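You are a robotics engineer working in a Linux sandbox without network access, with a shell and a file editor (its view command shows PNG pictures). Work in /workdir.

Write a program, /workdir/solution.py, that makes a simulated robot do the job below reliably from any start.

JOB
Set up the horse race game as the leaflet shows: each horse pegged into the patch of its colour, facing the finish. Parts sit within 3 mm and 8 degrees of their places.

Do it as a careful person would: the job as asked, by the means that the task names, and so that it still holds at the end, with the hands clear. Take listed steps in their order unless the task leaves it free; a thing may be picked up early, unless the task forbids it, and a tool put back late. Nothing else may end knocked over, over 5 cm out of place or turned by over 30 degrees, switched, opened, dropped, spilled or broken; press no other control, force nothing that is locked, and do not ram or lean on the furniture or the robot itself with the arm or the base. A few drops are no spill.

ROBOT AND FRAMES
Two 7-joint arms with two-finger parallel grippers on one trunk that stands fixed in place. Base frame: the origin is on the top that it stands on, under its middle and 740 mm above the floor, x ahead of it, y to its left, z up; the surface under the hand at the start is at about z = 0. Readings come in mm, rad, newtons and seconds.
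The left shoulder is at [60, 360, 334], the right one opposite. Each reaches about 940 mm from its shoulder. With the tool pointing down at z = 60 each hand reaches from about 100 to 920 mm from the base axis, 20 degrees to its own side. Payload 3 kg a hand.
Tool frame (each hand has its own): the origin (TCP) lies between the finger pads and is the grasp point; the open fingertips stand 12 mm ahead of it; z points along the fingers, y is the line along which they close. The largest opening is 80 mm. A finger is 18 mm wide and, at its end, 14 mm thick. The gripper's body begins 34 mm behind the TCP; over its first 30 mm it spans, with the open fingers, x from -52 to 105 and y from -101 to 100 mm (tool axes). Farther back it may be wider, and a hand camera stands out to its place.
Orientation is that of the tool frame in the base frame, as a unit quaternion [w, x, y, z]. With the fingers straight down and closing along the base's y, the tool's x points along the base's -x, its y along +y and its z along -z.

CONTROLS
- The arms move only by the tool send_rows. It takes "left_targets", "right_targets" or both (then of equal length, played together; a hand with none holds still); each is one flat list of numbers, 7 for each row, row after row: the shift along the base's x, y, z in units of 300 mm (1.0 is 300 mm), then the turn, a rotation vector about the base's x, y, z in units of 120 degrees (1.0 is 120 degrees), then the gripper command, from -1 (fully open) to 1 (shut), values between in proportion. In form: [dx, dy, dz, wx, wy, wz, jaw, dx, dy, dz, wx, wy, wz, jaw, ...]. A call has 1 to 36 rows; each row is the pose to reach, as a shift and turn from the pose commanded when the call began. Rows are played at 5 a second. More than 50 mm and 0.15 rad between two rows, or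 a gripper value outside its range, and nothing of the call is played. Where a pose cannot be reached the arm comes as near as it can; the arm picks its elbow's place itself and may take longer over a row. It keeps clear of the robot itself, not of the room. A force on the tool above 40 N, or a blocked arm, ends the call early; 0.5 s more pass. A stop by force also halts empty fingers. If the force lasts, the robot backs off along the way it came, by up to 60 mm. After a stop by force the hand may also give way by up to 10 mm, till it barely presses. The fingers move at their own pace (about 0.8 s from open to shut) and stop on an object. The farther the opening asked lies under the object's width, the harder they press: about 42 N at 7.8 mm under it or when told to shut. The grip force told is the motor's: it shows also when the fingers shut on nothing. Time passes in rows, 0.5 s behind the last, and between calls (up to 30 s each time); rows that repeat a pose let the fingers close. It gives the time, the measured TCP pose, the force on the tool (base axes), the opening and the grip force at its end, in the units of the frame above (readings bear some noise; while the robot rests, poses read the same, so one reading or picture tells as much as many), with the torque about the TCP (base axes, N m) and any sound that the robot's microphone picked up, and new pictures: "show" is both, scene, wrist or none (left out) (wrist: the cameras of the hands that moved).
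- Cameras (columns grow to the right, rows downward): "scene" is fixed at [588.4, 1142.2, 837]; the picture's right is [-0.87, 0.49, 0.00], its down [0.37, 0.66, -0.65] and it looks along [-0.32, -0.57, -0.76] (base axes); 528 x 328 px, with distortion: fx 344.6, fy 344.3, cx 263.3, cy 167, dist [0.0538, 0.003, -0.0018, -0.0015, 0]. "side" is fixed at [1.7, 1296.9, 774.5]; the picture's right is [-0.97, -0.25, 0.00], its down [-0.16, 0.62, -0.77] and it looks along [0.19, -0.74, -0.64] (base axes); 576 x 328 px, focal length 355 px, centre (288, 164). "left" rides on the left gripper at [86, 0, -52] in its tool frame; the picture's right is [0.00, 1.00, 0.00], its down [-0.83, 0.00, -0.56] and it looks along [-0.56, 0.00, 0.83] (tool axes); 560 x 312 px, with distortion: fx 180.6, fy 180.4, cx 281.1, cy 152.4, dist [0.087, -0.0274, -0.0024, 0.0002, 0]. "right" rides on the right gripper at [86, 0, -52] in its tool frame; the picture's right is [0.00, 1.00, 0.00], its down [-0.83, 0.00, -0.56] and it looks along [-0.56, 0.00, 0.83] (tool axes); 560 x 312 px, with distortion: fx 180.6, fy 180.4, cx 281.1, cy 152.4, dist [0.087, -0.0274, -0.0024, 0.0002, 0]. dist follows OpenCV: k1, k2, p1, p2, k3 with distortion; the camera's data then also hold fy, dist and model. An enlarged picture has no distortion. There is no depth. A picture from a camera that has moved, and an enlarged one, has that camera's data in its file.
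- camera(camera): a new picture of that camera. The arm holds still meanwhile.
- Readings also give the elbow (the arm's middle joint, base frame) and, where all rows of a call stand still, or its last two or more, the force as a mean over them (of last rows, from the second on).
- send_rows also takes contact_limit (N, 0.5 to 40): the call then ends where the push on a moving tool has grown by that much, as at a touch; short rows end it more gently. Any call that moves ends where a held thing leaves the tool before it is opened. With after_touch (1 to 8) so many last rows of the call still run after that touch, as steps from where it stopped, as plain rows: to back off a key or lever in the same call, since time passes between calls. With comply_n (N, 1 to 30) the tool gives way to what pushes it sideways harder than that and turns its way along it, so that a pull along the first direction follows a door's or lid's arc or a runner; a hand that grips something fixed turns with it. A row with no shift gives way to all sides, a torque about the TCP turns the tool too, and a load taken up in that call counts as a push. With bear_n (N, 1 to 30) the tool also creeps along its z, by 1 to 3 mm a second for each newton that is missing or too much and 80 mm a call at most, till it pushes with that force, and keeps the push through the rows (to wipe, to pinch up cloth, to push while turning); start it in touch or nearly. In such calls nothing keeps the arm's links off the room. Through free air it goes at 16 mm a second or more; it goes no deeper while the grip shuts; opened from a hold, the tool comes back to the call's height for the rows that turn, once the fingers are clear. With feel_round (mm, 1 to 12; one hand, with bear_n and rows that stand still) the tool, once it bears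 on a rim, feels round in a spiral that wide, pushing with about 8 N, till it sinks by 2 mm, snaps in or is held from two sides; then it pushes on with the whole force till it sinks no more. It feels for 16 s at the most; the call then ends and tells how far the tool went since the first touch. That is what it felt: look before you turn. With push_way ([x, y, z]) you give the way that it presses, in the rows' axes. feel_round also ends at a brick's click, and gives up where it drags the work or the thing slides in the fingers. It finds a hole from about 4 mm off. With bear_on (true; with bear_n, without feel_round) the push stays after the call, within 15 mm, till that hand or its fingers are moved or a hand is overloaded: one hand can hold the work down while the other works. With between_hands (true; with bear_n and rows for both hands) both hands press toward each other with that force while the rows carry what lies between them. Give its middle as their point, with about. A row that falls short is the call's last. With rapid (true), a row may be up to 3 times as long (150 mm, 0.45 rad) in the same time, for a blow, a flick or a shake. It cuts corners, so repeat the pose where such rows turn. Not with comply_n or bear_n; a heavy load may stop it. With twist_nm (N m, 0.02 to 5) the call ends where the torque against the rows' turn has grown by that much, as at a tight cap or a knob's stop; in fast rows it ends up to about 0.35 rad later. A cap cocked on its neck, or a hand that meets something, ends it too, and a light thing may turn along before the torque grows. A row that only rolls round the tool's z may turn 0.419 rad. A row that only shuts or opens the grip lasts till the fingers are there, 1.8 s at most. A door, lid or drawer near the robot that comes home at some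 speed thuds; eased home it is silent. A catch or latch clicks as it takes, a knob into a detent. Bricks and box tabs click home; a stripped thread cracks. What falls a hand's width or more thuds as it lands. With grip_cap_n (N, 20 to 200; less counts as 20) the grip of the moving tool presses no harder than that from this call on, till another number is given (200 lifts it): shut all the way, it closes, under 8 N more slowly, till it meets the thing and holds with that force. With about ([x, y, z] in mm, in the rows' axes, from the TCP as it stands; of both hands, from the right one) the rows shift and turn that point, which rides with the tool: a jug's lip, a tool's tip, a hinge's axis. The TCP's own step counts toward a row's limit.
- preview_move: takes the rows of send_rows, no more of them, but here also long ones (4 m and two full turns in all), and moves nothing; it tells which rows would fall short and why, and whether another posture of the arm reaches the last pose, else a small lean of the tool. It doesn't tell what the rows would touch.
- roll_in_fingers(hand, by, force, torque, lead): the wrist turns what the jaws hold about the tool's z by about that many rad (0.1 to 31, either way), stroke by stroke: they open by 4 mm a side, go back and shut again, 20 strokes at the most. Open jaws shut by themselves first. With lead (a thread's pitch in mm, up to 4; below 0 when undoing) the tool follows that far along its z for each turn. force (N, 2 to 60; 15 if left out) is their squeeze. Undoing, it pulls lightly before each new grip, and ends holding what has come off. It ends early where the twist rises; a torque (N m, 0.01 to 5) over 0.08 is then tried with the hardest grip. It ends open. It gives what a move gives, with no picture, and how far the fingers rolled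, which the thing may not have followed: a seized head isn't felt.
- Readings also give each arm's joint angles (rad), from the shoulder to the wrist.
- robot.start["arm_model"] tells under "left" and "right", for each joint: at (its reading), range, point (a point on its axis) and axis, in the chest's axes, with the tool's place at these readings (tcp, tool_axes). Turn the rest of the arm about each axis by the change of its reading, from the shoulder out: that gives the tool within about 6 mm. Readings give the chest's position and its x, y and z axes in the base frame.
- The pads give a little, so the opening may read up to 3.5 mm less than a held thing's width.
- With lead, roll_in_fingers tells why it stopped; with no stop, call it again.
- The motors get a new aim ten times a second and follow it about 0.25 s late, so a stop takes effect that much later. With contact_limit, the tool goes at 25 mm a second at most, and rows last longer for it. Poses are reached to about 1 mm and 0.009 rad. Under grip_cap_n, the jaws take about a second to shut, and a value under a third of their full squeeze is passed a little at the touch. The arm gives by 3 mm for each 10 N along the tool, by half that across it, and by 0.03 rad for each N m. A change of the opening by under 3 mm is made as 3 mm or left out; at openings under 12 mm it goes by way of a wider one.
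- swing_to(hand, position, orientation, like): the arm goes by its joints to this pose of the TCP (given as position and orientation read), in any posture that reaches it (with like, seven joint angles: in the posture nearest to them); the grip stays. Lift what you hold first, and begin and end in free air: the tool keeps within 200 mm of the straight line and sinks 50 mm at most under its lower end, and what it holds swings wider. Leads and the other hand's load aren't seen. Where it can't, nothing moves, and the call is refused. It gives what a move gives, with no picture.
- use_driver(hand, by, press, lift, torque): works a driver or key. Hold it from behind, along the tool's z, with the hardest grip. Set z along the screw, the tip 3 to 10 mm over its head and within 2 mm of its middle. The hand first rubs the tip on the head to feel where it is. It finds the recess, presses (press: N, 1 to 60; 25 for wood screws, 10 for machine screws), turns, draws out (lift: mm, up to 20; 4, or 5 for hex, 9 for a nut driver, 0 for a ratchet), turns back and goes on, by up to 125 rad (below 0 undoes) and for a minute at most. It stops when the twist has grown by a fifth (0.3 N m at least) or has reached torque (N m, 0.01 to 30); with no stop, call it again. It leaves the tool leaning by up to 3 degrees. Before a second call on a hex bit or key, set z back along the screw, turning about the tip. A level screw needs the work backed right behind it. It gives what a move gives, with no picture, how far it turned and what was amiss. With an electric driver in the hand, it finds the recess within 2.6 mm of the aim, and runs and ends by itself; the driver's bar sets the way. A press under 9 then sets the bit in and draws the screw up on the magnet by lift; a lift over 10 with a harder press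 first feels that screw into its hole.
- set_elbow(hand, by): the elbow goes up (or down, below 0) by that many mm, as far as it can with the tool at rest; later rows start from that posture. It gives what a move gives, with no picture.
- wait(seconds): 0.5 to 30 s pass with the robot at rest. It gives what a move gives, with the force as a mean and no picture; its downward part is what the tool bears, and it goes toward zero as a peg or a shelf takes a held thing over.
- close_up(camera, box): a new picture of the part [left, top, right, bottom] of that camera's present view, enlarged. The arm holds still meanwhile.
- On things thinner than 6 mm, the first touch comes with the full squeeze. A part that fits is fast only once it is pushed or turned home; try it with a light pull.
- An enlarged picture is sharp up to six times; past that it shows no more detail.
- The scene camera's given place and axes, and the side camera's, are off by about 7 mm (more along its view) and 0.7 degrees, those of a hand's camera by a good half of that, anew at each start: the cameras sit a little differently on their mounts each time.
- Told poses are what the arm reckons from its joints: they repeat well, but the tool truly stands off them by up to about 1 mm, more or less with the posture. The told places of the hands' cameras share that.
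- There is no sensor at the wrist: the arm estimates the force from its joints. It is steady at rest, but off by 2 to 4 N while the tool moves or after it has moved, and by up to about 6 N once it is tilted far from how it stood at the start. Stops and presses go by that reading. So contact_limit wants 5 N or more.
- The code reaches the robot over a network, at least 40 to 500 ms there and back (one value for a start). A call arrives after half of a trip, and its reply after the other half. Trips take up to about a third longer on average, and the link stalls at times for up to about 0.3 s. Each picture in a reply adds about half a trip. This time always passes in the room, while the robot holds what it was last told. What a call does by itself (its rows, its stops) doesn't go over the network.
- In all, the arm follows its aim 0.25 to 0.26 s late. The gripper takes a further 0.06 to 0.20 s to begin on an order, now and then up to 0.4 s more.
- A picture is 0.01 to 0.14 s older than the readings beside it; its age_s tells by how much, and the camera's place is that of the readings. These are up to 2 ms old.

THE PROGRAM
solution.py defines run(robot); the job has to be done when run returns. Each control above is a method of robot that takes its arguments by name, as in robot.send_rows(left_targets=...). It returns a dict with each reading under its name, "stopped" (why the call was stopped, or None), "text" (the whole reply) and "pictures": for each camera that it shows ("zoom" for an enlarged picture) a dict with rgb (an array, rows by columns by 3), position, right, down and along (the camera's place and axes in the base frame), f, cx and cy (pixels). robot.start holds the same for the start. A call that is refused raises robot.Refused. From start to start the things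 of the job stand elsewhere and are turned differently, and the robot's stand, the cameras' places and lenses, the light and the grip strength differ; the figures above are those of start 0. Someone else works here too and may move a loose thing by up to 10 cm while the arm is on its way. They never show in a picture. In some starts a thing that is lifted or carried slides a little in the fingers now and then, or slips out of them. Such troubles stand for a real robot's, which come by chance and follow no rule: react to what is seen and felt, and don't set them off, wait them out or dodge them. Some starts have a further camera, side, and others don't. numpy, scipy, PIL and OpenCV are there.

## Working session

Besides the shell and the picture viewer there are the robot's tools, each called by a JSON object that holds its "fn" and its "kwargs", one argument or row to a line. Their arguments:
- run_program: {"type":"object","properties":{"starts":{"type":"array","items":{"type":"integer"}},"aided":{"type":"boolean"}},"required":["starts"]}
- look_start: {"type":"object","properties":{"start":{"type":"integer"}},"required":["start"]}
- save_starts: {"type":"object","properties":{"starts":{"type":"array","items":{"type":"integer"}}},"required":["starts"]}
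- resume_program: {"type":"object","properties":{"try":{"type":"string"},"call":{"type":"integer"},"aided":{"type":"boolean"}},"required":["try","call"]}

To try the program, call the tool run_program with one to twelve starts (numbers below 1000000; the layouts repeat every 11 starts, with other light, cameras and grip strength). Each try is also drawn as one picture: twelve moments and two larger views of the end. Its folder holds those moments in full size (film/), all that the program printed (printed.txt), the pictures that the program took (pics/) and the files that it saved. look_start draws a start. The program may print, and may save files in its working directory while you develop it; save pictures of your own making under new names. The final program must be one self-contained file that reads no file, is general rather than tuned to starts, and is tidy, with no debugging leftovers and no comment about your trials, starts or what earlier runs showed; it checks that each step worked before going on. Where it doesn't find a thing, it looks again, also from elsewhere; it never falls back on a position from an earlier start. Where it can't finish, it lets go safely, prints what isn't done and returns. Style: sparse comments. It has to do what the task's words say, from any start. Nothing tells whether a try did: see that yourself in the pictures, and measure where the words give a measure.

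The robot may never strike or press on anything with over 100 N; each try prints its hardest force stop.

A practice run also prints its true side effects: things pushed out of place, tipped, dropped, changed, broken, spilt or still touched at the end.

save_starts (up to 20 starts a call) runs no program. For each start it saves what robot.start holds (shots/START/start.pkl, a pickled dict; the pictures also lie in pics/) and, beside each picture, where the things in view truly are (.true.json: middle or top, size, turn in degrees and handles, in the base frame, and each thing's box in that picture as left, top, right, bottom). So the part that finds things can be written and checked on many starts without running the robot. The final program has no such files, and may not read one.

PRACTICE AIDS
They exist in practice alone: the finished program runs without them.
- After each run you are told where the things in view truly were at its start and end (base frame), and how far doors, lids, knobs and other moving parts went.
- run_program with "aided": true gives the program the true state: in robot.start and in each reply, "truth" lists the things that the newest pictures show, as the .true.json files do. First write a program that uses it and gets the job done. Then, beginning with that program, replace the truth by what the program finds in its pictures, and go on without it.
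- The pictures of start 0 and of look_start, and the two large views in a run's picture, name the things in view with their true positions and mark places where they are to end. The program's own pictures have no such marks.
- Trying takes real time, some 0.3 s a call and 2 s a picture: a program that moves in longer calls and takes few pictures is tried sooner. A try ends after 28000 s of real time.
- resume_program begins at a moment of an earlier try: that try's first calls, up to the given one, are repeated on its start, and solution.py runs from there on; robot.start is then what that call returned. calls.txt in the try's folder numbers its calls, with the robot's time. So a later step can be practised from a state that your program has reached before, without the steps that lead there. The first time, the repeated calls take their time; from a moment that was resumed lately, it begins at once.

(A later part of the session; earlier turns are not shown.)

```bash
cd /workdir; wc -l src/*.py; cat src/j_job.py
```

```text
   147 src/a_geometry.py
   140 src/b2_models.py
   157 src/b_shapes.py
   117 src/c_kinematics.py
   110 src/d2_matching.py
   163 src/d_vision.py
   303 src/e_motion.py
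   137 src/f_cell.py
   123 src/g_finding.py
   334 src/h_planning.py
   263 src/i_survey.py
   391 src/j_job.py
  2385 total


# ---------------------------------------------------------------- handling the parts

TOUCH, MOST_SHOVES = 8, 8
STAGES = (6, 11) + (len(SLOTS),) * 4
HELD_FAST, HELD_LOOSELY = (1, .6, 1, .8, .5, .8), (5, .6, 5, .8, 8, .8)


def inspect(arm, part):
    """Fits a resting part to a new picture, in each pose that it was thought to have: the picture, and its pose or None.

    Less will do for a part that was doubted and then found again.
    """
    shape, finds = part.shape, [Find(max(BORNE_OUT - .12 * part.is_sure, .52 - .08 * part.doubts), None)]
    view, blockers = arm.look(shape.corners(part.T, 18)), arm.cell.obstructions(part)
    for guess in [part.T] + part.rivals:
        T, support = refine(shape, guess, [view], on_level(shape, guess, .6), blockers=blockers)
        if shape.offset(T, guess) < 8:
            finds.append(Find(support - .03 * (guess is not part.T), right_way_up(shape, T, [view], blockers)))
    part.rivals = []
    return view, ranked(finds)[0].T


def gauge(arm, view, pressed=False):
    """Measures how the held part lies between the fingers, which counts as changed only where that fits clearly better.

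    A part that was just pressed down may have turned about the pads, but hardly slid along them.
    """
    part, blockers = arm.load, arm.cell.obstructions(arm.load)

    def fit(slack, x=0, z=0, pitch=0):
        start = view.tool @ shift(x, 0, z) @ turn("y", pitch) @ arm.grasp
        T, support = refine(part.shape, start, [view], slack, view.tool, blockers=blockers)
        return support, inv(view.tool) @ T

    support, hold = fit(HELD_FAST)
    if pressed:
        fits = [fit(HELD_FAST, pitch=pitch) for pitch in (-9, -6, -3, 3, 6, 9)]
    else:
        fits = [fit(HELD_LOOSELY, *slip) for slip in [np.zeros(3), *np.diag([4, 4, 7]), *-np.diag([4, 4, 7])]]
    if support < BORNE_OUT + .1 * (not pressed):
        fits += [fit(HELD_LOOSELY, *slip) for slip in lattice((0, -9, 9), (0, -9, 9, 18), (0, -14, 14, -28, 28))]
    better, slid = max(fits, key=lambda pair: pair[0])
    if better > max(support + .06, BORNE_OUT):
        arm.take(part, slid)
    elif support > BORNE_OUT:
        arm.hold = hold
    seen, arm.is_gauged = view.tool @ arm.hold, max(support, better) > BORNE_OUT
    if arm.is_gauged and right_way_up(part.shape, seen, [view], blockers) is not seen:
        arm.take(part, arm.hold @ FLIPS[part.shape].T)
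    part.T = arm.T @ arm.hold
    return max(support, better)


def close_on(arm, hold):
    """Shuts the fingers; True if what they have is as wide as meant."""
    opening = arm.opening
    arm.grip(0)
    if abs(arm.width - hold.width) < 4.5:
        return True
    arm.grip(opening)
    return False


def pick(cell, part, station):
    arm = station.arm
    arm.other.park()
    arm.grip(station.opening)
    arm.approach(station.q, up=RISE)
    view, seen = inspect(arm, part)
    if seen is None:
        part.doubts += 1
        if part.doubts > 2:
            arm.barred.append(station.q)
        return hunt(cell, part, [view])
    if part.shape.offset(seen, part.T) > 8:
        part.T = seen
        return
    target = seen @ inv(part.T) @ station.T @ inv(view.tool) @ arm.T
    across = (station.T if part.shape.is_round else part.T @ inv(station.hold.T))[:3, 1]
    way_in = shift(*22 * unit(Z_AXIS - across[2] * across))
    touched = arm.slide(shift(z=RISE - 30) @ way_in @ target, way_in @ target, target, contact_limit=TOUCH)
    if touched and arm.T[2, 3] > target[2, 3] + 2:
        arm.rise(1.5)
    short = max(0, arm.T[2, 3] - target[2, 3])
    if short > 7 or not close_on(arm, station.hold):
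        arm.rise(RISE)
        arm.barred.append(station.q)
        part.known = False
        raise Halt(f"the {part.name} was missed")
    arm.take(part, inv(shift(z=short) @ target) @ target @ station.hold.T)
    for margin in (12, 40, 40):
        arm.rise(RISE)
        support = gauge(arm, arm.look(part.shape.corners(part.T, margin)))
        if (support > BORNE_OUT or margin > 12) and apply(part.T, part.shape.hull)[:, 2].min() > 20:
            break


def hand_over(part, meeting):
    giver, taker = meeting.giver, meeting.taker
    taker.park()
    taker.grip(meeting.hold.width + 14)
    giver.approach(meeting.giving)
    taker.approach(meeting.taking, back=BACK_OFF)
    planned = giver.hold
    gauge(giver, giver.look(part.shape.corners(part.T, 12)))
    if part.shape.offset(planned, giver.hold) > 5:
        return
    view = taker.look(part.shape.corners(part.T, 15))
    seen, support = refine(part.shape, part.T, [view], (2, 2, 2, .6, .6, .6), giver.T)
    target = (seen if support > BORNE_OUT else part.T) @ inv(planned) @ meeting.T @ inv(view.tool) @ taker.T
    taker.slide(target @ shift(z=8 - BACK_OFF), target, contact_limit=TOUCH)
    if np.linalg.norm((taker.T - target)[:3, 3]) > 3.5 or not close_on(taker, meeting.hold):
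        taker.slide(taker.T @ shift(z=-BACK_OFF), contact_limit=2 * TOUCH)
        taker.barred.append(meeting.taking)
        raise Halt(f"the {part.name} was not handed over")
    giver.load = None
    taker.take(part, inv(meeting.T) @ planned)
    giver.grip(giver.width + 11)
    giver.slide(giver.T @ shift(z=-BACK_OFF), contact_limit=2 * TOUCH)
    giver.park()
    gauge(taker, taker.look(part.shape.corners(part.T, 12)))


def aim(arm, seat):
    """The tool pose that brings the held part to a pose on the board, by one picture of both."""
    cell, part = arm.cell, arm.load
    view = arm.look(np.vstack([part.shape.corners(part.T, 6), part.shape.corners(cell.board.T @ seat, 30)]))
    gauge(arm, view)
    blockers = cell.part_solids()
    board, support = refine(BOARD, cell.board.T, [view], (5, 5, 1, .15, .15, 2), blockers=blockers, most=900)
    if support < BORNE_OUT or np.linalg.norm(((board - cell.board.T) @ seat)[:3, 3]) > BOARD_DRIFT:
        arm.rise(RISE)
        find_board(cell)
        raise Halt("the board was not where it had been")
    cell.move_floor(cell.board, levelled(board, cell.board.T[2, 3]))
    return board @ seat @ inv(arm.hold) @ inv(view.tool) @ arm.T


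def height_over(arm, target):
    """How far the higher end of the held part is from being down."""
    ends = apply(arm.hold, arm.load.shape.corners())
    return (apply(arm.T, ends) - apply(target, ends))[:, 2].max()


def insert(arm, target, seat):
    """Lowers the held part onto its place, feeling for the holes if it stands on their rims; True once it is down."""
    part, hold = arm.load, arm.hold
    arm.slide(shift(z=PEG + 3) @ target, shift(z=-4) @ target, step=4, contact_limit=6)
    landed = height_over(arm, target)
    if arm.is_gauged and 3 < landed < PEG + 8:
        arm.feel_down()
    if not -8 < height_over(arm, target) < max(6, landed - PEG + 2):
        return False
    view = arm.look(part.shape.corners(part.T, 12))
    seen, support = refine(part.shape, seat, [view], SEAT_SLACK, seat, blockers=arm.cell.obstructions(part))
    is_seen_down = support > max(BORNE_OUT, gauge(arm, view, pressed=True) - .05) and part.shape.offset(seen, seat) < 3.5
    return is_seen_down or part.shape.offset(hold, arm.hold) < 5


def push_home(arm, closing):
    """Turns a fence that stands ajar about its one peg, between loosened fingers, till the other peg drops in."""
    arm.load = None
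    arm.grip(19)
    home = closing @ arm.T
    arm.slide(shift(*6 * unit((home - arm.T)[:3, 3])) @ home, step=2, contact_limit=6)
    arm.slide(home, step=3)


def release(arm, opening):
    arm.load = None
    arm.grip(opening)
    arm.rise(RISE)


def confirm_seat(arm, part, seat):
    """Checks that a part just let go is down, from right above and, if that leaves a doubt, from other sides."""
    cell, view = arm.cell, arm.look(part.shape.corners(seat, 18))
    part.T = seat
    part.known = check_seat(cell, part, seat, [view])
    if not cell.is_seated(part):
        hunt(cell, part)
    if not cell.is_seated(part):
        raise Halt(f"the {part.name} is not down")


def place(cell, part, slot, station):
    arm = station.arm
    seat = inv(cell.board.T) @ station.T @ station.hold.T
    arm.other.park()
    arm.approach(station.q, up=RISE)
    target = aim(arm, seat)
    for _ in range(3):
        if part.shape.offset(station.hold.T, arm.hold) > 5:
            return arm.rise(max(0, target[2, 3] + RISE - arm.T[2, 3]))
        arm.slide(shift(z=max(0, PEG + 5 - height_over(arm, target))) @ arm.T, shift(z=PEG + 9) @ target, contact_limit=2 * TOUCH)
        target = aim(arm, seat)
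        if part.shape.offset(station.hold.T, arm.hold) <= 5 and insert(arm, target, cell.board.T @ slot):
            if station.closing is not EYE:
                push_home(arm, station.closing)
            release(arm, station.opening + 6 * (station.closing is not EYE))
            return confirm_seat(arm, part, cell.board.T @ slot)
    arm.rise(RISE)
    arm.barred.append(station.q)
    raise Halt(f"the {part.name} did not go in")


def set_aside(cell, arm):
    """Lays the held part down on a free spot of the table, if it can in a way in which it rests."""
    part, things, opening = arm.load, cell.solids(arm.load), min(80, arm.width + 14)
    spots, rng = table_spots(cell), np.random.default_rng(len(arm.barred))
    spots = spots[clearance(cell.leaflet.solids() + KEEP_OFF, spots, 100) > 70]
    hanging = shift(z=2 + arm.outline()[:, 2].max()) @ DOWNWARD @ arm.hold
    for rests in (resting_poses(part.shape, [0]), [hanging]):
        poses = np.array([shift(x, y) @ turn("z", rng.uniform(0, 360)) @ rng.choice(rests) @ rng.choice(part.shape.symmetries)
                          for x, y, _ in rng.choice(spots, 3000)])
        tools = poses @ inv(arm.hold)
        free = (tools[:, 2, 2] < -.4) & (clearance(things[1:], apply(poses, part.shape.hull)).min(1) > 20)
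        tools = tools[free & (clearance(things, apply(tools, hand_points(opening, fine=False))).min(1) > 1)][:200]
        q, cost = arm.free_postures(tools, shift(z=RISE) @ tools, things, arm.other.berth(arm.other.rest))
        if np.isfinite(cost).any():
            arm.other.park()
            arm.approach(q[cost.argmin()], up=RISE)
            return put_down(arm)
    raise Halt(f"there is no room to lay down the {part.name}")


def put_down(arm):
    """Lowers the held part till it bears on something, and lets go."""
    part = arm.load
    arm.slide(shift(z=-apply(part.T, part.shape.hull)[:, 2].min() - 5) @ arm.T, contact_limit=6)
    part.known = False
    release(arm, min(80, arm.width + 14))


def shove(cell, part, station):
    """Moves a part along with the shut fingers, set behind it or bearing lightly on its top."""
    arm, way = station.arm, unit(station.closing[:3, 3])
    arm.other.park()
    arm.grip(0)
    arm.approach(station.q, up=RISE)
    view, seen = inspect(arm, part)
    if seen is None and (part.doubts < 2 or not part.is_sure):
        part.doubts += 1
        part.not_at += [part.centre] * (not part.is_sure)
        return hunt(cell, part, [view])
    if seen is not None and part.shape.offset(seen, part.T) > 8:
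        part.T = seen
        return
    moved, on_top = np.zeros(3) if seen is None else apply(seen, part.shape.centre) - part.centre, station.hold is ON_TOP
    moved = moved - 4 * Z_AXIS if on_top else (moved @ way) * way
    start, part.known = shift(*moved) @ station.T @ inv(view.tool) @ arm.T, False
    if not arm.slide(shift(z=30) @ start, shift(z=10) @ start, contact_limit=TOUCH):
        arm.slide(start, step=2, contact_limit=6)
    if arm.T[2, 3] < start[2, 3] + (9 if on_top else 2.5):
        start = shift(z=-2 * on_top) @ arm.T
        arm.slide(start, station.closing @ start, contact_limit=TOUCH + 10 * on_top)
        part.T = shift(*(arm.T - start)[:2, 3]) @ part.T
        if not on_top:
            arm.slide(shift(*-4 * way) @ arm.T)
    arm.rise(RISE)
    if arm.T[2, 3] < start[2, 3] + RISE / 2:
        arm.slide(shift(z=RISE) @ start, contact_limit=TOUCH)


# ---------------------------------------------------------------- the job

def choose(cell, parts, goal):
    """That one of the parts that is easiest to bring to the goal, and the way; those on or right by the board come first."""
    strays = [part for part in parts if clearance(cell.board.solids(), part.centre, 50) < 40 and part.shoves < MOST_SHOVES]
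    best = None
    for part in sorted(strays or parts, key=lambda part: np.linalg.norm(part.centre - goal[:3, 3])):
        if best is None or best[0] > HANDOVER_COST + 2:
            way = *plan(cell, part, goal), part
            best = min(best or way, way, key=lambda way: way[0])
    return best[2], best[1]


def make_room(cell, part, goal):
    """Moves a part that has no way to its goal, or one that is in the way there, to where it is easier to handle."""
    blocked = not leavings(cell, part, goal, holds_of(part.shape), cell.arms, 2)
    spot = goal[:3, 3] if blocked else part.centre
    gaps = {other: clearance(other.solids(), spot, 200) for other in cell.loose()}
    gaps.update({other: 45 for other in hindrance(cell, part, goal, spot)})
    near = [other for other in gaps if gaps[other] < 110 and other.shoves < MOST_SHOVES]
    for other in sorted(near, key=lambda other: gaps[other] + 30 * other.shoves):
        other.shoves += 1
        for station in takings(cell, other, holds_of(other.shape), 2)[:1]:
            pick(cell, other, station)
            return set_aside(cell, station.arm) if station.arm.load else None
        station = None if cell.is_seated(other) else shoving(cell, other)
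        if station:
            return shove(cell, other, station)
    part.known = False
    raise Stuck(f"there is no way to bring the {part.name} to its place")


def advance(cell, name, slot):
    """Takes the next step towards having a part in this slot."""
    for part in cell.parts:
        if part.T is not None and not part.known:
            attempt(hunt, cell, part)
            return
    parts, goal = [part for part in cell.parts if part.name == name and not cell.is_seated(part)], cell.board.T @ slot
    if any(arm.load not in parts + [None] for arm in cell.arms):
        return empty_hands(cell)
    if name == "beam" and "post" in dict(cell.unfilled()):
        raise Stuck("the posts are not up")
    if not any(part.known for part in parts):
        return hunt(cell, parts[0])
    part, steps = choose(cell, [part for part in parts if cell.holder(part)] or [part for part in parts if part.known], goal)
    if not steps and cell.holder(part):
        set_aside(cell, cell.holder(part))
    elif not steps:
        make_room(cell, part, goal)
    elif not cell.holder(part):
        pick(cell, part, steps[0])
    elif len(steps) > 2:
        hand_over(part, steps[1])
    else:
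        place(cell, part, slot, steps[1])


def attempt(step, *arguments):
    """Takes a step, and gives the trouble that ended it, if any."""
    try:
        step(*arguments)
    except Exception as trouble:
        print("Setback:", trouble)
        return trouble
    return None


def empty_hands(cell):
    for arm in cell.arms:
        for _ in range(3):
            if arm.load:
                attempt(set_aside, cell, arm)
        if arm.load:
            attempt(put_down, arm)


def fill(cell, name, slot):
    """Works at a slot till it is filled or too much has gone wrong, starting afresh with empty hands now and then."""
    for _ in range(3):
        for arm in cell.arms:
            arm.barred.clear()
        setbacks = []
        for _ in range(24):
            if not cell.is_filled(name, slot) and len(setbacks) < 4 and not any(isinstance(trouble, Stuck) for trouble in setbacks):
                setbacks += filter(None, [attempt(advance, cell, name, slot)])
        empty_hands(cell)
        if Lost in map(type, setbacks):
            return


def review(cell):
    """Checks the board and each part on it from above, and from other sides what is left in doubt."""
    slots, views = {part: inv(cell.board.T) @ part.T for part in cell.parts if cell.is_seated(part)}, []
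    for _ in range(3):
        for view in tour(cell, np.array([part.centre for part in slots]), views) if slots else ():
            confirm_board(cell, view)
            views.append(view)
        for part, slot in slots.items():
            part.known = check_seat(cell, part, cell.board.T @ slot, views)
        slots = {part: slot for part, slot in slots.items() if not cell.is_seated(part)}


def set_up(cell, slots):
    """Fills these slots in their order and checks them, at once where something was heard to fall."""
    for count, step in enumerate(slots):
        fill(cell, *step)
        if cell.heard_fall:
            cell.heard_fall = False
            attempt(review, cell)
            for earlier in slots[:count + 1]:
                fill(cell, *earlier)
    attempt(review, cell)


def run(robot):
    cell = Cell(robot)
    if any(attempt(get_ready, cell) is None for _ in range(2)):
        for count in STAGES:
            if cell.unfilled():
                set_up(cell, SLOTS[:count])
    for arm in cell.arms:
        attempt(arm.park)
    undone = ", ".join(name for name, _ in cell.unfilled())
    print(f"Not set up: {undone}" if undone else "The game is set up.")
```

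```bash
cd /workdir; cat src/h_planning.py
```

```text
# ---------------------------------------------------------------- choosing grips

# A hold is the part's pose in the tool frame; a station is where and how an arm takes or leaves the part.
Hold = namedtuple("Hold", "T width cost")
Station = namedtuple("Station", "cost arm hold T q opening closing")
Meeting = namedtuple("Meeting", "giver giving taker taking hold T")
RISE, BACK_OFF, HANDOVER_COST = 60, 55, 5
AJAR, PUSH_GAP = 15, 6
BEHIND, ON_TOP = Hold(EYE, 0, 0), Hold(EYE, 0, 0)

# Closing axis, middle of the gripped spot, width there and a cost.
GRIP_SPOTS = {
    HORSE: [(s * axis, *rest) for s in (1, -1) for axis, *rest in (
        (Y_AXIS, (0, 0, 22), 10, 0), (Y_AXIS, (-10, 0, 23), 10, .5), (Y_AXIS, (10, 0, 24), 10, .4), (Y_AXIS, (17, 0, 31), 10, 1.5),
        (X_AXIS, (0, 0, 22), 62, 1.5), (X_AXIS, (0, 0, -1), 50, .5), (Z_AXIS, (-3, 0, 15), 30.5, 1.5))],
    FENCE: [(Y_AXIS, (x, 0, z), width, cost + (z - 19) / 20) for z in (19, 25)
            for x, width, cost in ((0, 10, .1), (-24, 8, 0), (24, 8, 0), (-48, 10, 1.5), (48, 10, 1.5))]
    + [(Z_AXIS, (0, 0, 15), 30, .5), (Z_AXIS, (-30, 0, 18.5), 20, .3), (Z_AXIS, (30, 0, 18.5), 20, .3)],
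    CUP: [(Y_AXIS, (0, 0, 32), 25.6, 0), (Y_AXIS, (0, 0, 2), 22, .5)],
    POST: [(Y_AXIS, (0, 0, z), 14, cost) for z, cost in ((18, .5), (32, .2), (46, 0), (57, 0), (67, .3))],
    BEAM: [(axis, (x, 0, z), width, abs(x) / 100) for axis, z, width in ((Y_AXIS, 14, 16), (Z_AXIS, 13, 26))
           for x in (-75, -55, -30, 0, 30, 55, 75)]}
# Roll and yaw by which the hand may be askew to the part, from square on to bold.
SKEWS = [[(0, 0)], list(lattice((0, -4, 4, -8, 8), (0,))),
         [*lattice((0, -8, 8, -16, 16), (0, -15, 15, -30, 30)), *lattice((-25, 25, -35, 35), (0,))]]


def is_watchable(shape, hold):
    """Whether the hand's camera can tell how far along a held beam is, by its lettering or an end."""
    d = apply(inv(CAMERA) @ hold, np.array([(x, 0, shape.hi[2]) for x in (shape.lo[0], shape.hi[0])]))
    return shape is not BEAM or abs(hold[1, 2]) > .9 or (np.abs(d[:, 1]) < .72 * d[:, 2]).any()


@functools.cache
def holds_of(shape):
    holds = []
    for axis, centre, width, cost in GRIP_SPOTS[shape]:
        tools = np.array([frame(axis, np.roll(np.abs(axis), 1), centre) @ turn("y", a) @ shift(z=-depth)
                          for a, depth in lattice(np.arange(0, 360, 15), (0, 4.5, 8.5) + (13,) * bool(axis[2]))])
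        X = apply(inv(tools), shape.skin[::3])
        free = np.minimum(clearance(PALM, X, 5) - 3.5, clearance(fingers(width + 1), X, 1)).min(1) > 0
        holds += [Hold(inv(T), width, cost + (np.linalg.norm(T[:3, 3] - centre) / 8) ** 2) for T in tools[free]]
    return [hold for hold in holds if is_watchable(shape, hold.T)]


def crowding(gap, least):
    return np.where(gap < least, np.inf, 2 * (1 - np.minimum(gap, 9) / 9) ** 2)


def hand_cost(cell, part, tools, opening):
    """A cost for each tool pose that grows as the hand nears anything but the part."""
    X = apply(tools, hand_points(opening))
    others = [apply(other.T, other.shape.hull) for other in cell.parts if other is not part and other.T is not None]
    others = np.vstack(others + [np.zeros((0, 3))])
    others = others[np.linalg.norm(others - tools[:, :3, 3].mean(0), axis=1) < 240]
    return (crowding(clearance([TABLE] + cell.floors(), X, 9).min(1), 1.2) / 2
            + crowding(clearance(cell.fixtures(), X, 9).min(1), 1.5)
            + crowding(clearance(PALM + fingers(opening), apply(inv(tools), others), 9).min(1, initial=9), 1.5))


def askew(tools, pivots, roll, yaw):
    axes = unit(np.cross(tools[:, :3, 1], Z_AXIS))
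    turns = Rotation.from_rotvec(np.radians(yaw) * Z_AXIS) * Rotation.from_rotvec(np.radians(roll) * axes)
    out = tools.copy()
    out[:, :3, :3], out[:, :3, 3] = turns.as_matrix() @ tools[:, :3, :3], pivots + turns.apply(tools[:, :3, 3] - pivots)
    return out


def approaches(cell, part, T, holds, skews, placing):
    """The free tool poses from above for the part at T: rows of cost, hold number, pose and opening."""
    square = T @ part.shape.symmetries[:, None] @ inv(np.array([hold.T for hold in holds]))
    slant = np.abs(square[..., 2, 1])
    turns, which = np.nonzero((square[..., 2, 2] < -.45) & (slant < np.clip(slant.min(0) + .05, .2, .2 if placing else .72)))
    square, found = square[turns, which], []
    widths = np.array([hold.width for hold in holds])[which]
    for roll, yaw in skews if len(square) else ():
        tools = askew(square, (T if placing else square)[..., :3, 3], roll, yaw)
        cost = abs(roll) / (3 if placing else 5) + abs(yaw) / 8 + 3 * (1 + tools[:, 2, 2])
        cost += placing * 10 * (tools[:, 2, 2] + .68).clip(0) + 8 * (np.abs(square[:, 2, 1]) - .2).clip(0)
        wanted = apply(tools, hand_points(10, fine=False))[..., 2].min(1) > 1
        for width, (spare, price) in itertools.product(set(widths), ((7, 0),) if placing else ((14, 0), (7, .8))):
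            rows = np.flatnonzero(wanted & (widths == width))
            opening = min(80, width + spare + .6 * abs(yaw) + .3 * abs(roll) * (not placing))
            if len(rows) and (roll or yaw) and not placing:
                rows = rows[clearance(PALM + fingers(opening), apply(inv(tools[rows]) @ T, part.shape.skin[::5]), 3).min(1) > 2]
            for i, near in zip(rows, hand_cost(cell, part, tools[rows], opening)) if len(rows) else ():
                wanted[i] = near > .8
                if near < np.inf:
                    found.append((cost[i] + near + price, which[i], tools[i], opening))
    return found


def stations(cell, part, found, holds, arms, closing=EYE):
    """For each arm and hold the best of the approaches, the cheapest first. Closing is a move that has to follow."""
    best, tools = {}, np.array([row[2] for row in found])
    for arm in arms if found else ():
        q, strain = arm.free_postures(closing @ tools, shift(z=RISE) @ tools, cell.solids(part), arm.other.berth(arm.other.rest))
        totals = strain + arm.reluctance + [row[0] + HANDOVER_COST * (closing is not EYE) for row in found]
        for i in np.argsort(totals)[:np.isfinite(totals).sum()]:
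            _, number, tool, opening = found[i]
            best.setdefault((arm, number), Station(totals[i], arm, holds[number], tool, q[i], opening, closing))
    return sorted(best.values(), key=lambda station: station.cost + station.hold.cost)


def takings(cell, part, holds, boldness):
    pegged = clearance(cell.floors(), apply(part.T, part.shape.hull)).min() < -5
    skews = SKEWS[min(boldness, 2 - pegged) * (not part.shape.is_round)]
    return stations(cell, part, approaches(cell, part, part.T, holds, skews, False), holds, cell.arms)


def hinged_leavings(cell, fence, goal, holds, arms, end):
    """Ways to set a fence ajar, with the peg at one end in its hole, and then to push its other end home."""
    reach = end * PEG_REACH[FENCE]
    yaw = end * AJAR * np.sign((inv(cell.board.T) @ goal)[1, 3])
    T = goal @ shift(reach) @ turn("z", yaw) @ shift(z=3) @ turn("y", end * 4.2) @ shift(-reach)
    if clearance(cell.part_solids(fence), apply(T, FENCE.hull)).min() < 3:
        return []
    free, home = (apply(place, np.array([-1.1 * reach, 0, 25])) * [1, 1, 0] for place in (T, goal))
    closing = shift(*home) @ turn("z", yaw / 2) @ shift(*-free)
    found = [(cost, number, tool, opening) for cost, number, tool, opening in approaches(cell, fence, T, holds, SKEWS[0], True)
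             if np.linalg.norm((tool[:3, 3] - free)[:2]) < 9 and hand_cost(cell, fence, closing @ tool[None], opening + 6) < np.inf]
    return stations(cell, fence, found, holds, arms, closing)


def leavings(cell, part, goal, holds, arms, boldness):
    strays = [solid for other in cell.loose() if other is not part for solid in other.solids()]
    if clearance(strays, apply(goal, part.shape.skin[::5])).min() < 2:
        return []
    skews = SKEWS[min(boldness, 1) * (not part.shape.is_round)]
    found = stations(cell, part, approaches(cell, part, goal, holds, skews, True), holds, arms)
    if part.shape is FENCE and boldness and not any(station.cost < HANDOVER_COST + 2 for station in found):
        found += [station for end in (1, -1) for station in hinged_leavings(cell, part, goal, holds, arms, end)]
    return sorted(found, key=lambda station: station.cost + station.hold.cost)


def sharing_costs(shape, first, seconds):
    """How well each second hold goes with the first: costs, and the second's tool pose in the first's frame."""
    tools = first.T @ shape.symmetries[::1 + shape.is_round, None] @ inv(np.array([hold.T for hold in seconds]))
    mine, gap = PALM + fingers(first.width + 10), np.zeros(tools.shape[:2])
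    apart = np.linalg.norm(tools[..., :3, 3] - 150 * tools[..., :3, 2] + 150 * Z_AXIS, axis=-1) > 150
    for width in {hold.width for hold in seconds}:
        rows = np.array([hold.width == width for hold in seconds]) & apart
        gap[rows] = clearance(mine, apply(tools[rows], hand_points(width + 14, fine=False)), 15).min(1, initial=15)
    cost = 1.5 * crowding(gap * .6, 2.5) + .6 * np.abs(tools[..., 2, 2] + .2)
    return cost.min(0), tools[cost.argmin(0), np.arange(len(seconds))]


def meeting(cell, part, giver, first, second, relative):
    """Postures in which the giver, with the first hold, can pass the part on, or None."""
    taker = giver.other
    sweeps = [relative @ shift(z=-back) for back in (0, 15, 35)] + [shift(z=back) @ relative for back in (15, 35)]
    if clearance(PALM + fingers(first.width + 10), apply(np.array(sweeps), hand_points(second.width + 14))).min() < 3.5:
        return None
    wrists = np.array([-200 * Z_AXIS, apply(relative, -200 * Z_AXIS)])
    across = unit(wrists[1] - wrists[0]) * np.sign(taker.chain.shoulder[1])
    middle = relative[:3, 3] / 2
    up = wrists.mean(0) - middle + [1, .1, 0]
    local = inv(frame(across, unit(up - (up @ across) * across), middle))
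    board = cell.board.T[1, 3]
    sideways = np.linspace(0, .8 * board, 2 + int(abs(board) / 150))
    places = lattice((300, 390, 480), sideways, (190, 260, 340), (-35, 0, 35), (0, 35, 70))
    tools = np.array([shift(x, y, z) @ turn("z", yaw) @ turn("y", -pitch) @ local for x, y, z, yaw, pitch in places])
    solids = cell.solids(part)
    giving, cost = giver.free_postures(tools, tools @ shift(z=-BACK_OFF), solids, [])
    taking, strain = taker.free_postures(tools @ relative, tools @ relative @ shift(z=-BACK_OFF), solids, [])
    cost = .5 * (cost + strain) + (places[:, 2] - 190) / 200 + np.abs(places[:, 1] - board) / 500
    laden = np.vstack([hand_points(first.width + 10, fine=False), apply(first.T, part.shape.hull)])
    for i in np.argsort(cost)[:min(40, np.isfinite(cost).sum())]:
        sides = (giver, giving[i], laden, taking[i]), (taker, taking[i], hand_points(second.width + 14, fine=False), giving[i])
        if all(arm.room(q, points, solids + STAND + arm.other.links(opposite)[:WRIST + 2])[0] > 22
               for arm, q, points, opposite in sides):
            return Meeting(giver, giving[i], taker, taking[i], second, relative)
    return None


def relays(cell, part, starts, ends):
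    """Ways from a start to an end by one or two hand-overs: their costs, ends and hand-overs, the cheapest first."""
    shape, holds, ways = part.shape, holds_of(part.shape), []
    for start in starts[:30]:
        others = [end for end in ends if end.arm is not start.arm][:60]
        for end, cost, relative in zip(others, *sharing_costs(shape, start.hold, [end.hold for end in others])) if others else ():
            ways.append((HANDOVER_COST + cost + end.hold.cost, start, end, [(start.arm, start.hold, end.hold, relative)]))
    if min((way[0] + way[1].cost + way[2].cost for way in ways), default=np.inf) > 3.2 * HANDOVER_COST:
        prices = np.array([hold.cost for hold in holds])
        for arm in cell.arms:
            firsts, lasts = ([(s, *sharing_costs(shape, s.hold, holds)) for s in [s for s in side if s.arm is arm][:10]]
                             for side in (starts, ends))
            for (start, there, outward), (end, back, inward) in itertools.product(firsts, lasts):
                i = np.argmin(there + back + prices)
                steps = [(arm, start.hold, holds[i], outward[i]), (arm.other, holds[i], end.hold, inv(inward[i]))]
                ways.append((2 * HANDOVER_COST + there[i] + back[i] + prices[i] + end.hold.cost, start, end, steps))
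    ways = [(cost + start.cost + start.hold.cost + end.cost, start, end, steps) for cost, start, end, steps in ways]
    return sorted((way for way in ways if way[0] < np.inf), key=lambda way: way[0])


def plan(cell, part, goal):
    """The cheapest way to bring the part to its goal: its cost and the stations and meetings on it, none if there is no way."""
    holds, holder, best = holds_of(part.shape), cell.holder(part), (np.inf, [])
    for boldness, enough in enumerate((7, 30, 0)):
        if holder:
            starts = [Station(0, holder, holder.held(), None, None, None, None)]
            ends = leavings(cell, part, goal, [starts[0].hold], [holder], boldness)
        else:
            starts, ends = takings(cell, part, holds, boldness), []
        if not ends or ends[0].cost > 2 * HANDOVER_COST:
            ends += leavings(cell, part, goal, holds, cell.arms, boldness)
        direct = [(start.cost + start.hold.cost + end.cost, [start, end]) for start in starts for end in ends
                  if start.arm is end.arm and start.hold is end.hold]
        best = min(direct + [best], key=lambda way: way[0])
        for cost, start, end, steps in relays(cell, part, starts, ends)[:12] if boldness and best[0] > 2 * HANDOVER_COST else ():
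            meetings = [meeting(cell, part, *step) for step in steps] if cost < best[0] else [None]
            if all(meetings):
                best = cost, [start, *meetings, end]
        if best[0] < enough:
            break
    return best


def hindrance(cell, part, goal, spot):
    """The seated part, if any, that has to come out again before this one can be gripped and set in."""
    def has_way_without(group):
        homes = [other.T for other in group]
        for other in group:
            other.T = shift(z=-500) @ other.T
        has_way = takings(cell, part, holds, 1) and leavings(cell, part, goal, holds, cell.arms, 1)
        for other, home in zip(group, homes):
            other.T = home
        return has_way

    holds = holds_of(part.shape)
    gaps = {other: clearance(other.solids(), spot, 200) for other in cell.parts if cell.is_seated(other)}
    near = sorted((other for other in gaps if gaps[other] < 150), key=gaps.get)[:4]
    beam = [other for other in gaps if other.shape is BEAM]
    groups = [[], beam] + [[other] for other in near] + [near[:count] for count in range(2, len(near) + 1)]
    for group in groups if near else ():
        group = list(dict.fromkeys(beam + group)) if group else []
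        if has_way_without(group):
            return group[:1]
    return []


def slides(cell, part):
    """Level shifts by which the part can be pushed over what it lies on, the shortest first."""
    X, floors, found = apply(part.T, part.shape.hull), cell.floors(), []
    limits = [(solid, min(solid.distance(X).min() - 3, 1)) for solid in cell.solids(part)[1:] + STAND]
    for bearing in np.radians(heading(cell.board.T[:3, 0]) + np.arange(0, 360, 2.5)):
        steps = np.arange(0, 400, 8)[:, None] * [np.cos(bearing), np.sin(bearing), 0]
        feet = (part.centre + steps) * [1, 1, 0] + Z_AXIS
        free = ((clearance(floors, feet) < 0) | (clearance(floors, feet[0]) > 0)) & (feet[:, 0] >= min(feet[0, 0], 60))
        for solid, least in limits:
            free &= clearance([solid], X + steps[:, None], 2).min(1) > least
        found += list(steps[np.logical_and.accumulate(free)][3:])
    return sorted(found, key=np.linalg.norm)


def tips_at(spot, yaw, tilt):
    """The tool pose that has the lowest edge of the shut fingers at a spot."""
    return shift(*spot) @ turn("z", yaw) @ DOWNWARD @ turn("y", tilt) @ shift(9 * np.sign(tilt), 0, -12)


def touches(cell, part, tools, costs, hold):
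    """The stations for those poses of the shut fingers that are free, the cheapest first."""
    costs = costs + hand_cost(cell, part, np.array(tools), 0) if tools else np.zeros(0)
    found = [(costs[i], i, tools[i], 0) for i in np.flatnonzero(costs < np.inf)]
    return stations(cell, part, found, [hold] * len(tools), cell.arms)


def pushes(cell, part, way):
    """The ways to set the shut fingers down behind the part so as to push it this way."""
    track = shift(*part.centre[:2]) @ turn("z", heading(way))
    X, tools, costs = apply(inv(track) @ part.T, part.shape.skin[::3]), [], []
    for aside, level, yaw, tilt in lattice((0, -14, 14), (3, 13, BOARD_HEIGHT + 3), np.arange(0, 360, 15), np.arange(-60, 61, 15)):
        T = tips_at((0, aside, level), yaw, tilt)
        low = apply(T, hand_points(0))
        low = low[low[:, 2] < max(X[:, 2].max(), level) + 3]
        ahead = X[(X[:, 1] > low[:, 1].min() - 4) & (X[:, 1] < low[:, 1].max() + 4) & (X[:, 2] > level + 1)]
        if len(ahead) > 5:
            tools.append(track @ shift(ahead[:, 0].min() - low[:, 0].max() - PUSH_GAP) @ T)
            costs.append(abs(aside) / 4 + level / 20 + abs(tilt) / 30 + 1.5 * abs(np.sin(np.radians(2 * yaw))))
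    return touches(cell, part, tools, costs, BEHIND)


def drags(cell, part):
    """The ways to set the shut fingers on top of a part that lies flat, so as to draw it along."""
    X, spots = apply(part.T, part.shape.skin), []
    top = X[(part.shape.normals @ part.T[2, :3] > .95) & (X[:, 2] > X[:, 2].max() - 5) & (np.ptp(X[:, 2]) < 28)]
    breadth = (np.linalg.norm(top[:, None] - top, axis=-1) < 7).sum(1)
    for i in np.argsort(-breadth):
        if breadth[i] > breadth.max() / 2 and all(np.linalg.norm(top[i] - spot) > max(11, part.shape.size / 9) for spot in spots):
            spots.append(top[i])
    ways = list(itertools.product(spots, range(0, 360, 15), (0, -10, 10, -20, 20, -30, 30, -45, 45)))
    costs = [np.linalg.norm(spot - part.centre) / 20 + abs(tilt) / 30 + 4 * part.shape.is_round for spot, _, tilt in ways]
    return touches(cell, part, [tips_at(*way) for way in ways], costs, ON_TOP)


def clear_share(cell, part, push, step):
    """How much of this shift the pushing arm can make while it stays clear."""
    arm, shares, hand = push.arm, span(0, 1, 15 / np.linalg.norm(step)), hand_points(0, fine=False)
    tools, track = np.array([shift(*share * step) @ push.T for share in shares]), [push.q]
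    tops, robot = [push.q], arm.other.berth(arm.other.rest)
    for T in tools[np.logical_and.accumulate(hand_cost(cell, part, tools, 0) < np.inf)][1:]:
        q = arm.nearest_posture(T, track[-1])
        above = None if q is None else arm.moved(q, RISE)
        if above is None or arm.travel(q, track[-1]) > .6 or arm.chain.slack(np.array([q, above])).min() < .08:
            break
        track.append(q)
        tops.append(above)
    gaps = np.min([arm.room(track, hand[:0], cell.solids(part)), arm.room(track, hand, robot), arm.room(tops, hand, robot)], 0)
    return shares[:len(track)][np.logical_and.accumulate(gaps > 2)].max(initial=0)


def shoving(cell, part):
    """How to push or draw a part that can't be gripped to where it can, or at least has more room; or None."""
    home, goals, best, from_above = part.T, [], (np.inf, None), drags(cell, part)
    lengthwise = heading(home[:3, (part.shape.hi - part.shape.lo).argmax()])
    for step in slides(cell, part):
        length = np.linalg.norm(step)
        if all(length / 40 < price + 12 and np.linalg.norm(step - other) > 20 + length / 8 for price, other in goals):
            part.T = shift(*step) @ home
            grips = [grip.cost + grip.hold.cost for grip in takings(cell, part, holds_of(part.shape), 0)]
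            room = clearance(cell.leaflet.solids() + KEEP_OFF, part.centre, 130) + clearance(cell.part_solids(part), part.centre, 50)
            slant = abs(np.sin(2 * np.radians(heading(step) - lengthwise)))
            goals.append((length / 40 + min(grips + [40 - room / 8]) + 3 - room / 60 + 3 * slant, step))
    part.T = home
    for price, step in sorted(goals, key=lambda goal: goal[0])[:40]:
        step = step + PUSH_GAP * unit(step)
        for push in from_above[:30] + pushes(cell, part, step)[:30] if price + 1 < best[0] else ():
            share = clear_share(cell, part, push, step) if price + push.cost < best[0] else 0
            cost = price + push.cost + (share < 1) * (16 - 12 * share)
            if share * np.linalg.norm(step) > 20 + PUSH_GAP and cost < best[0]:
                best = cost, push._replace(closing=shift(*share * step))
    return best[1]
```

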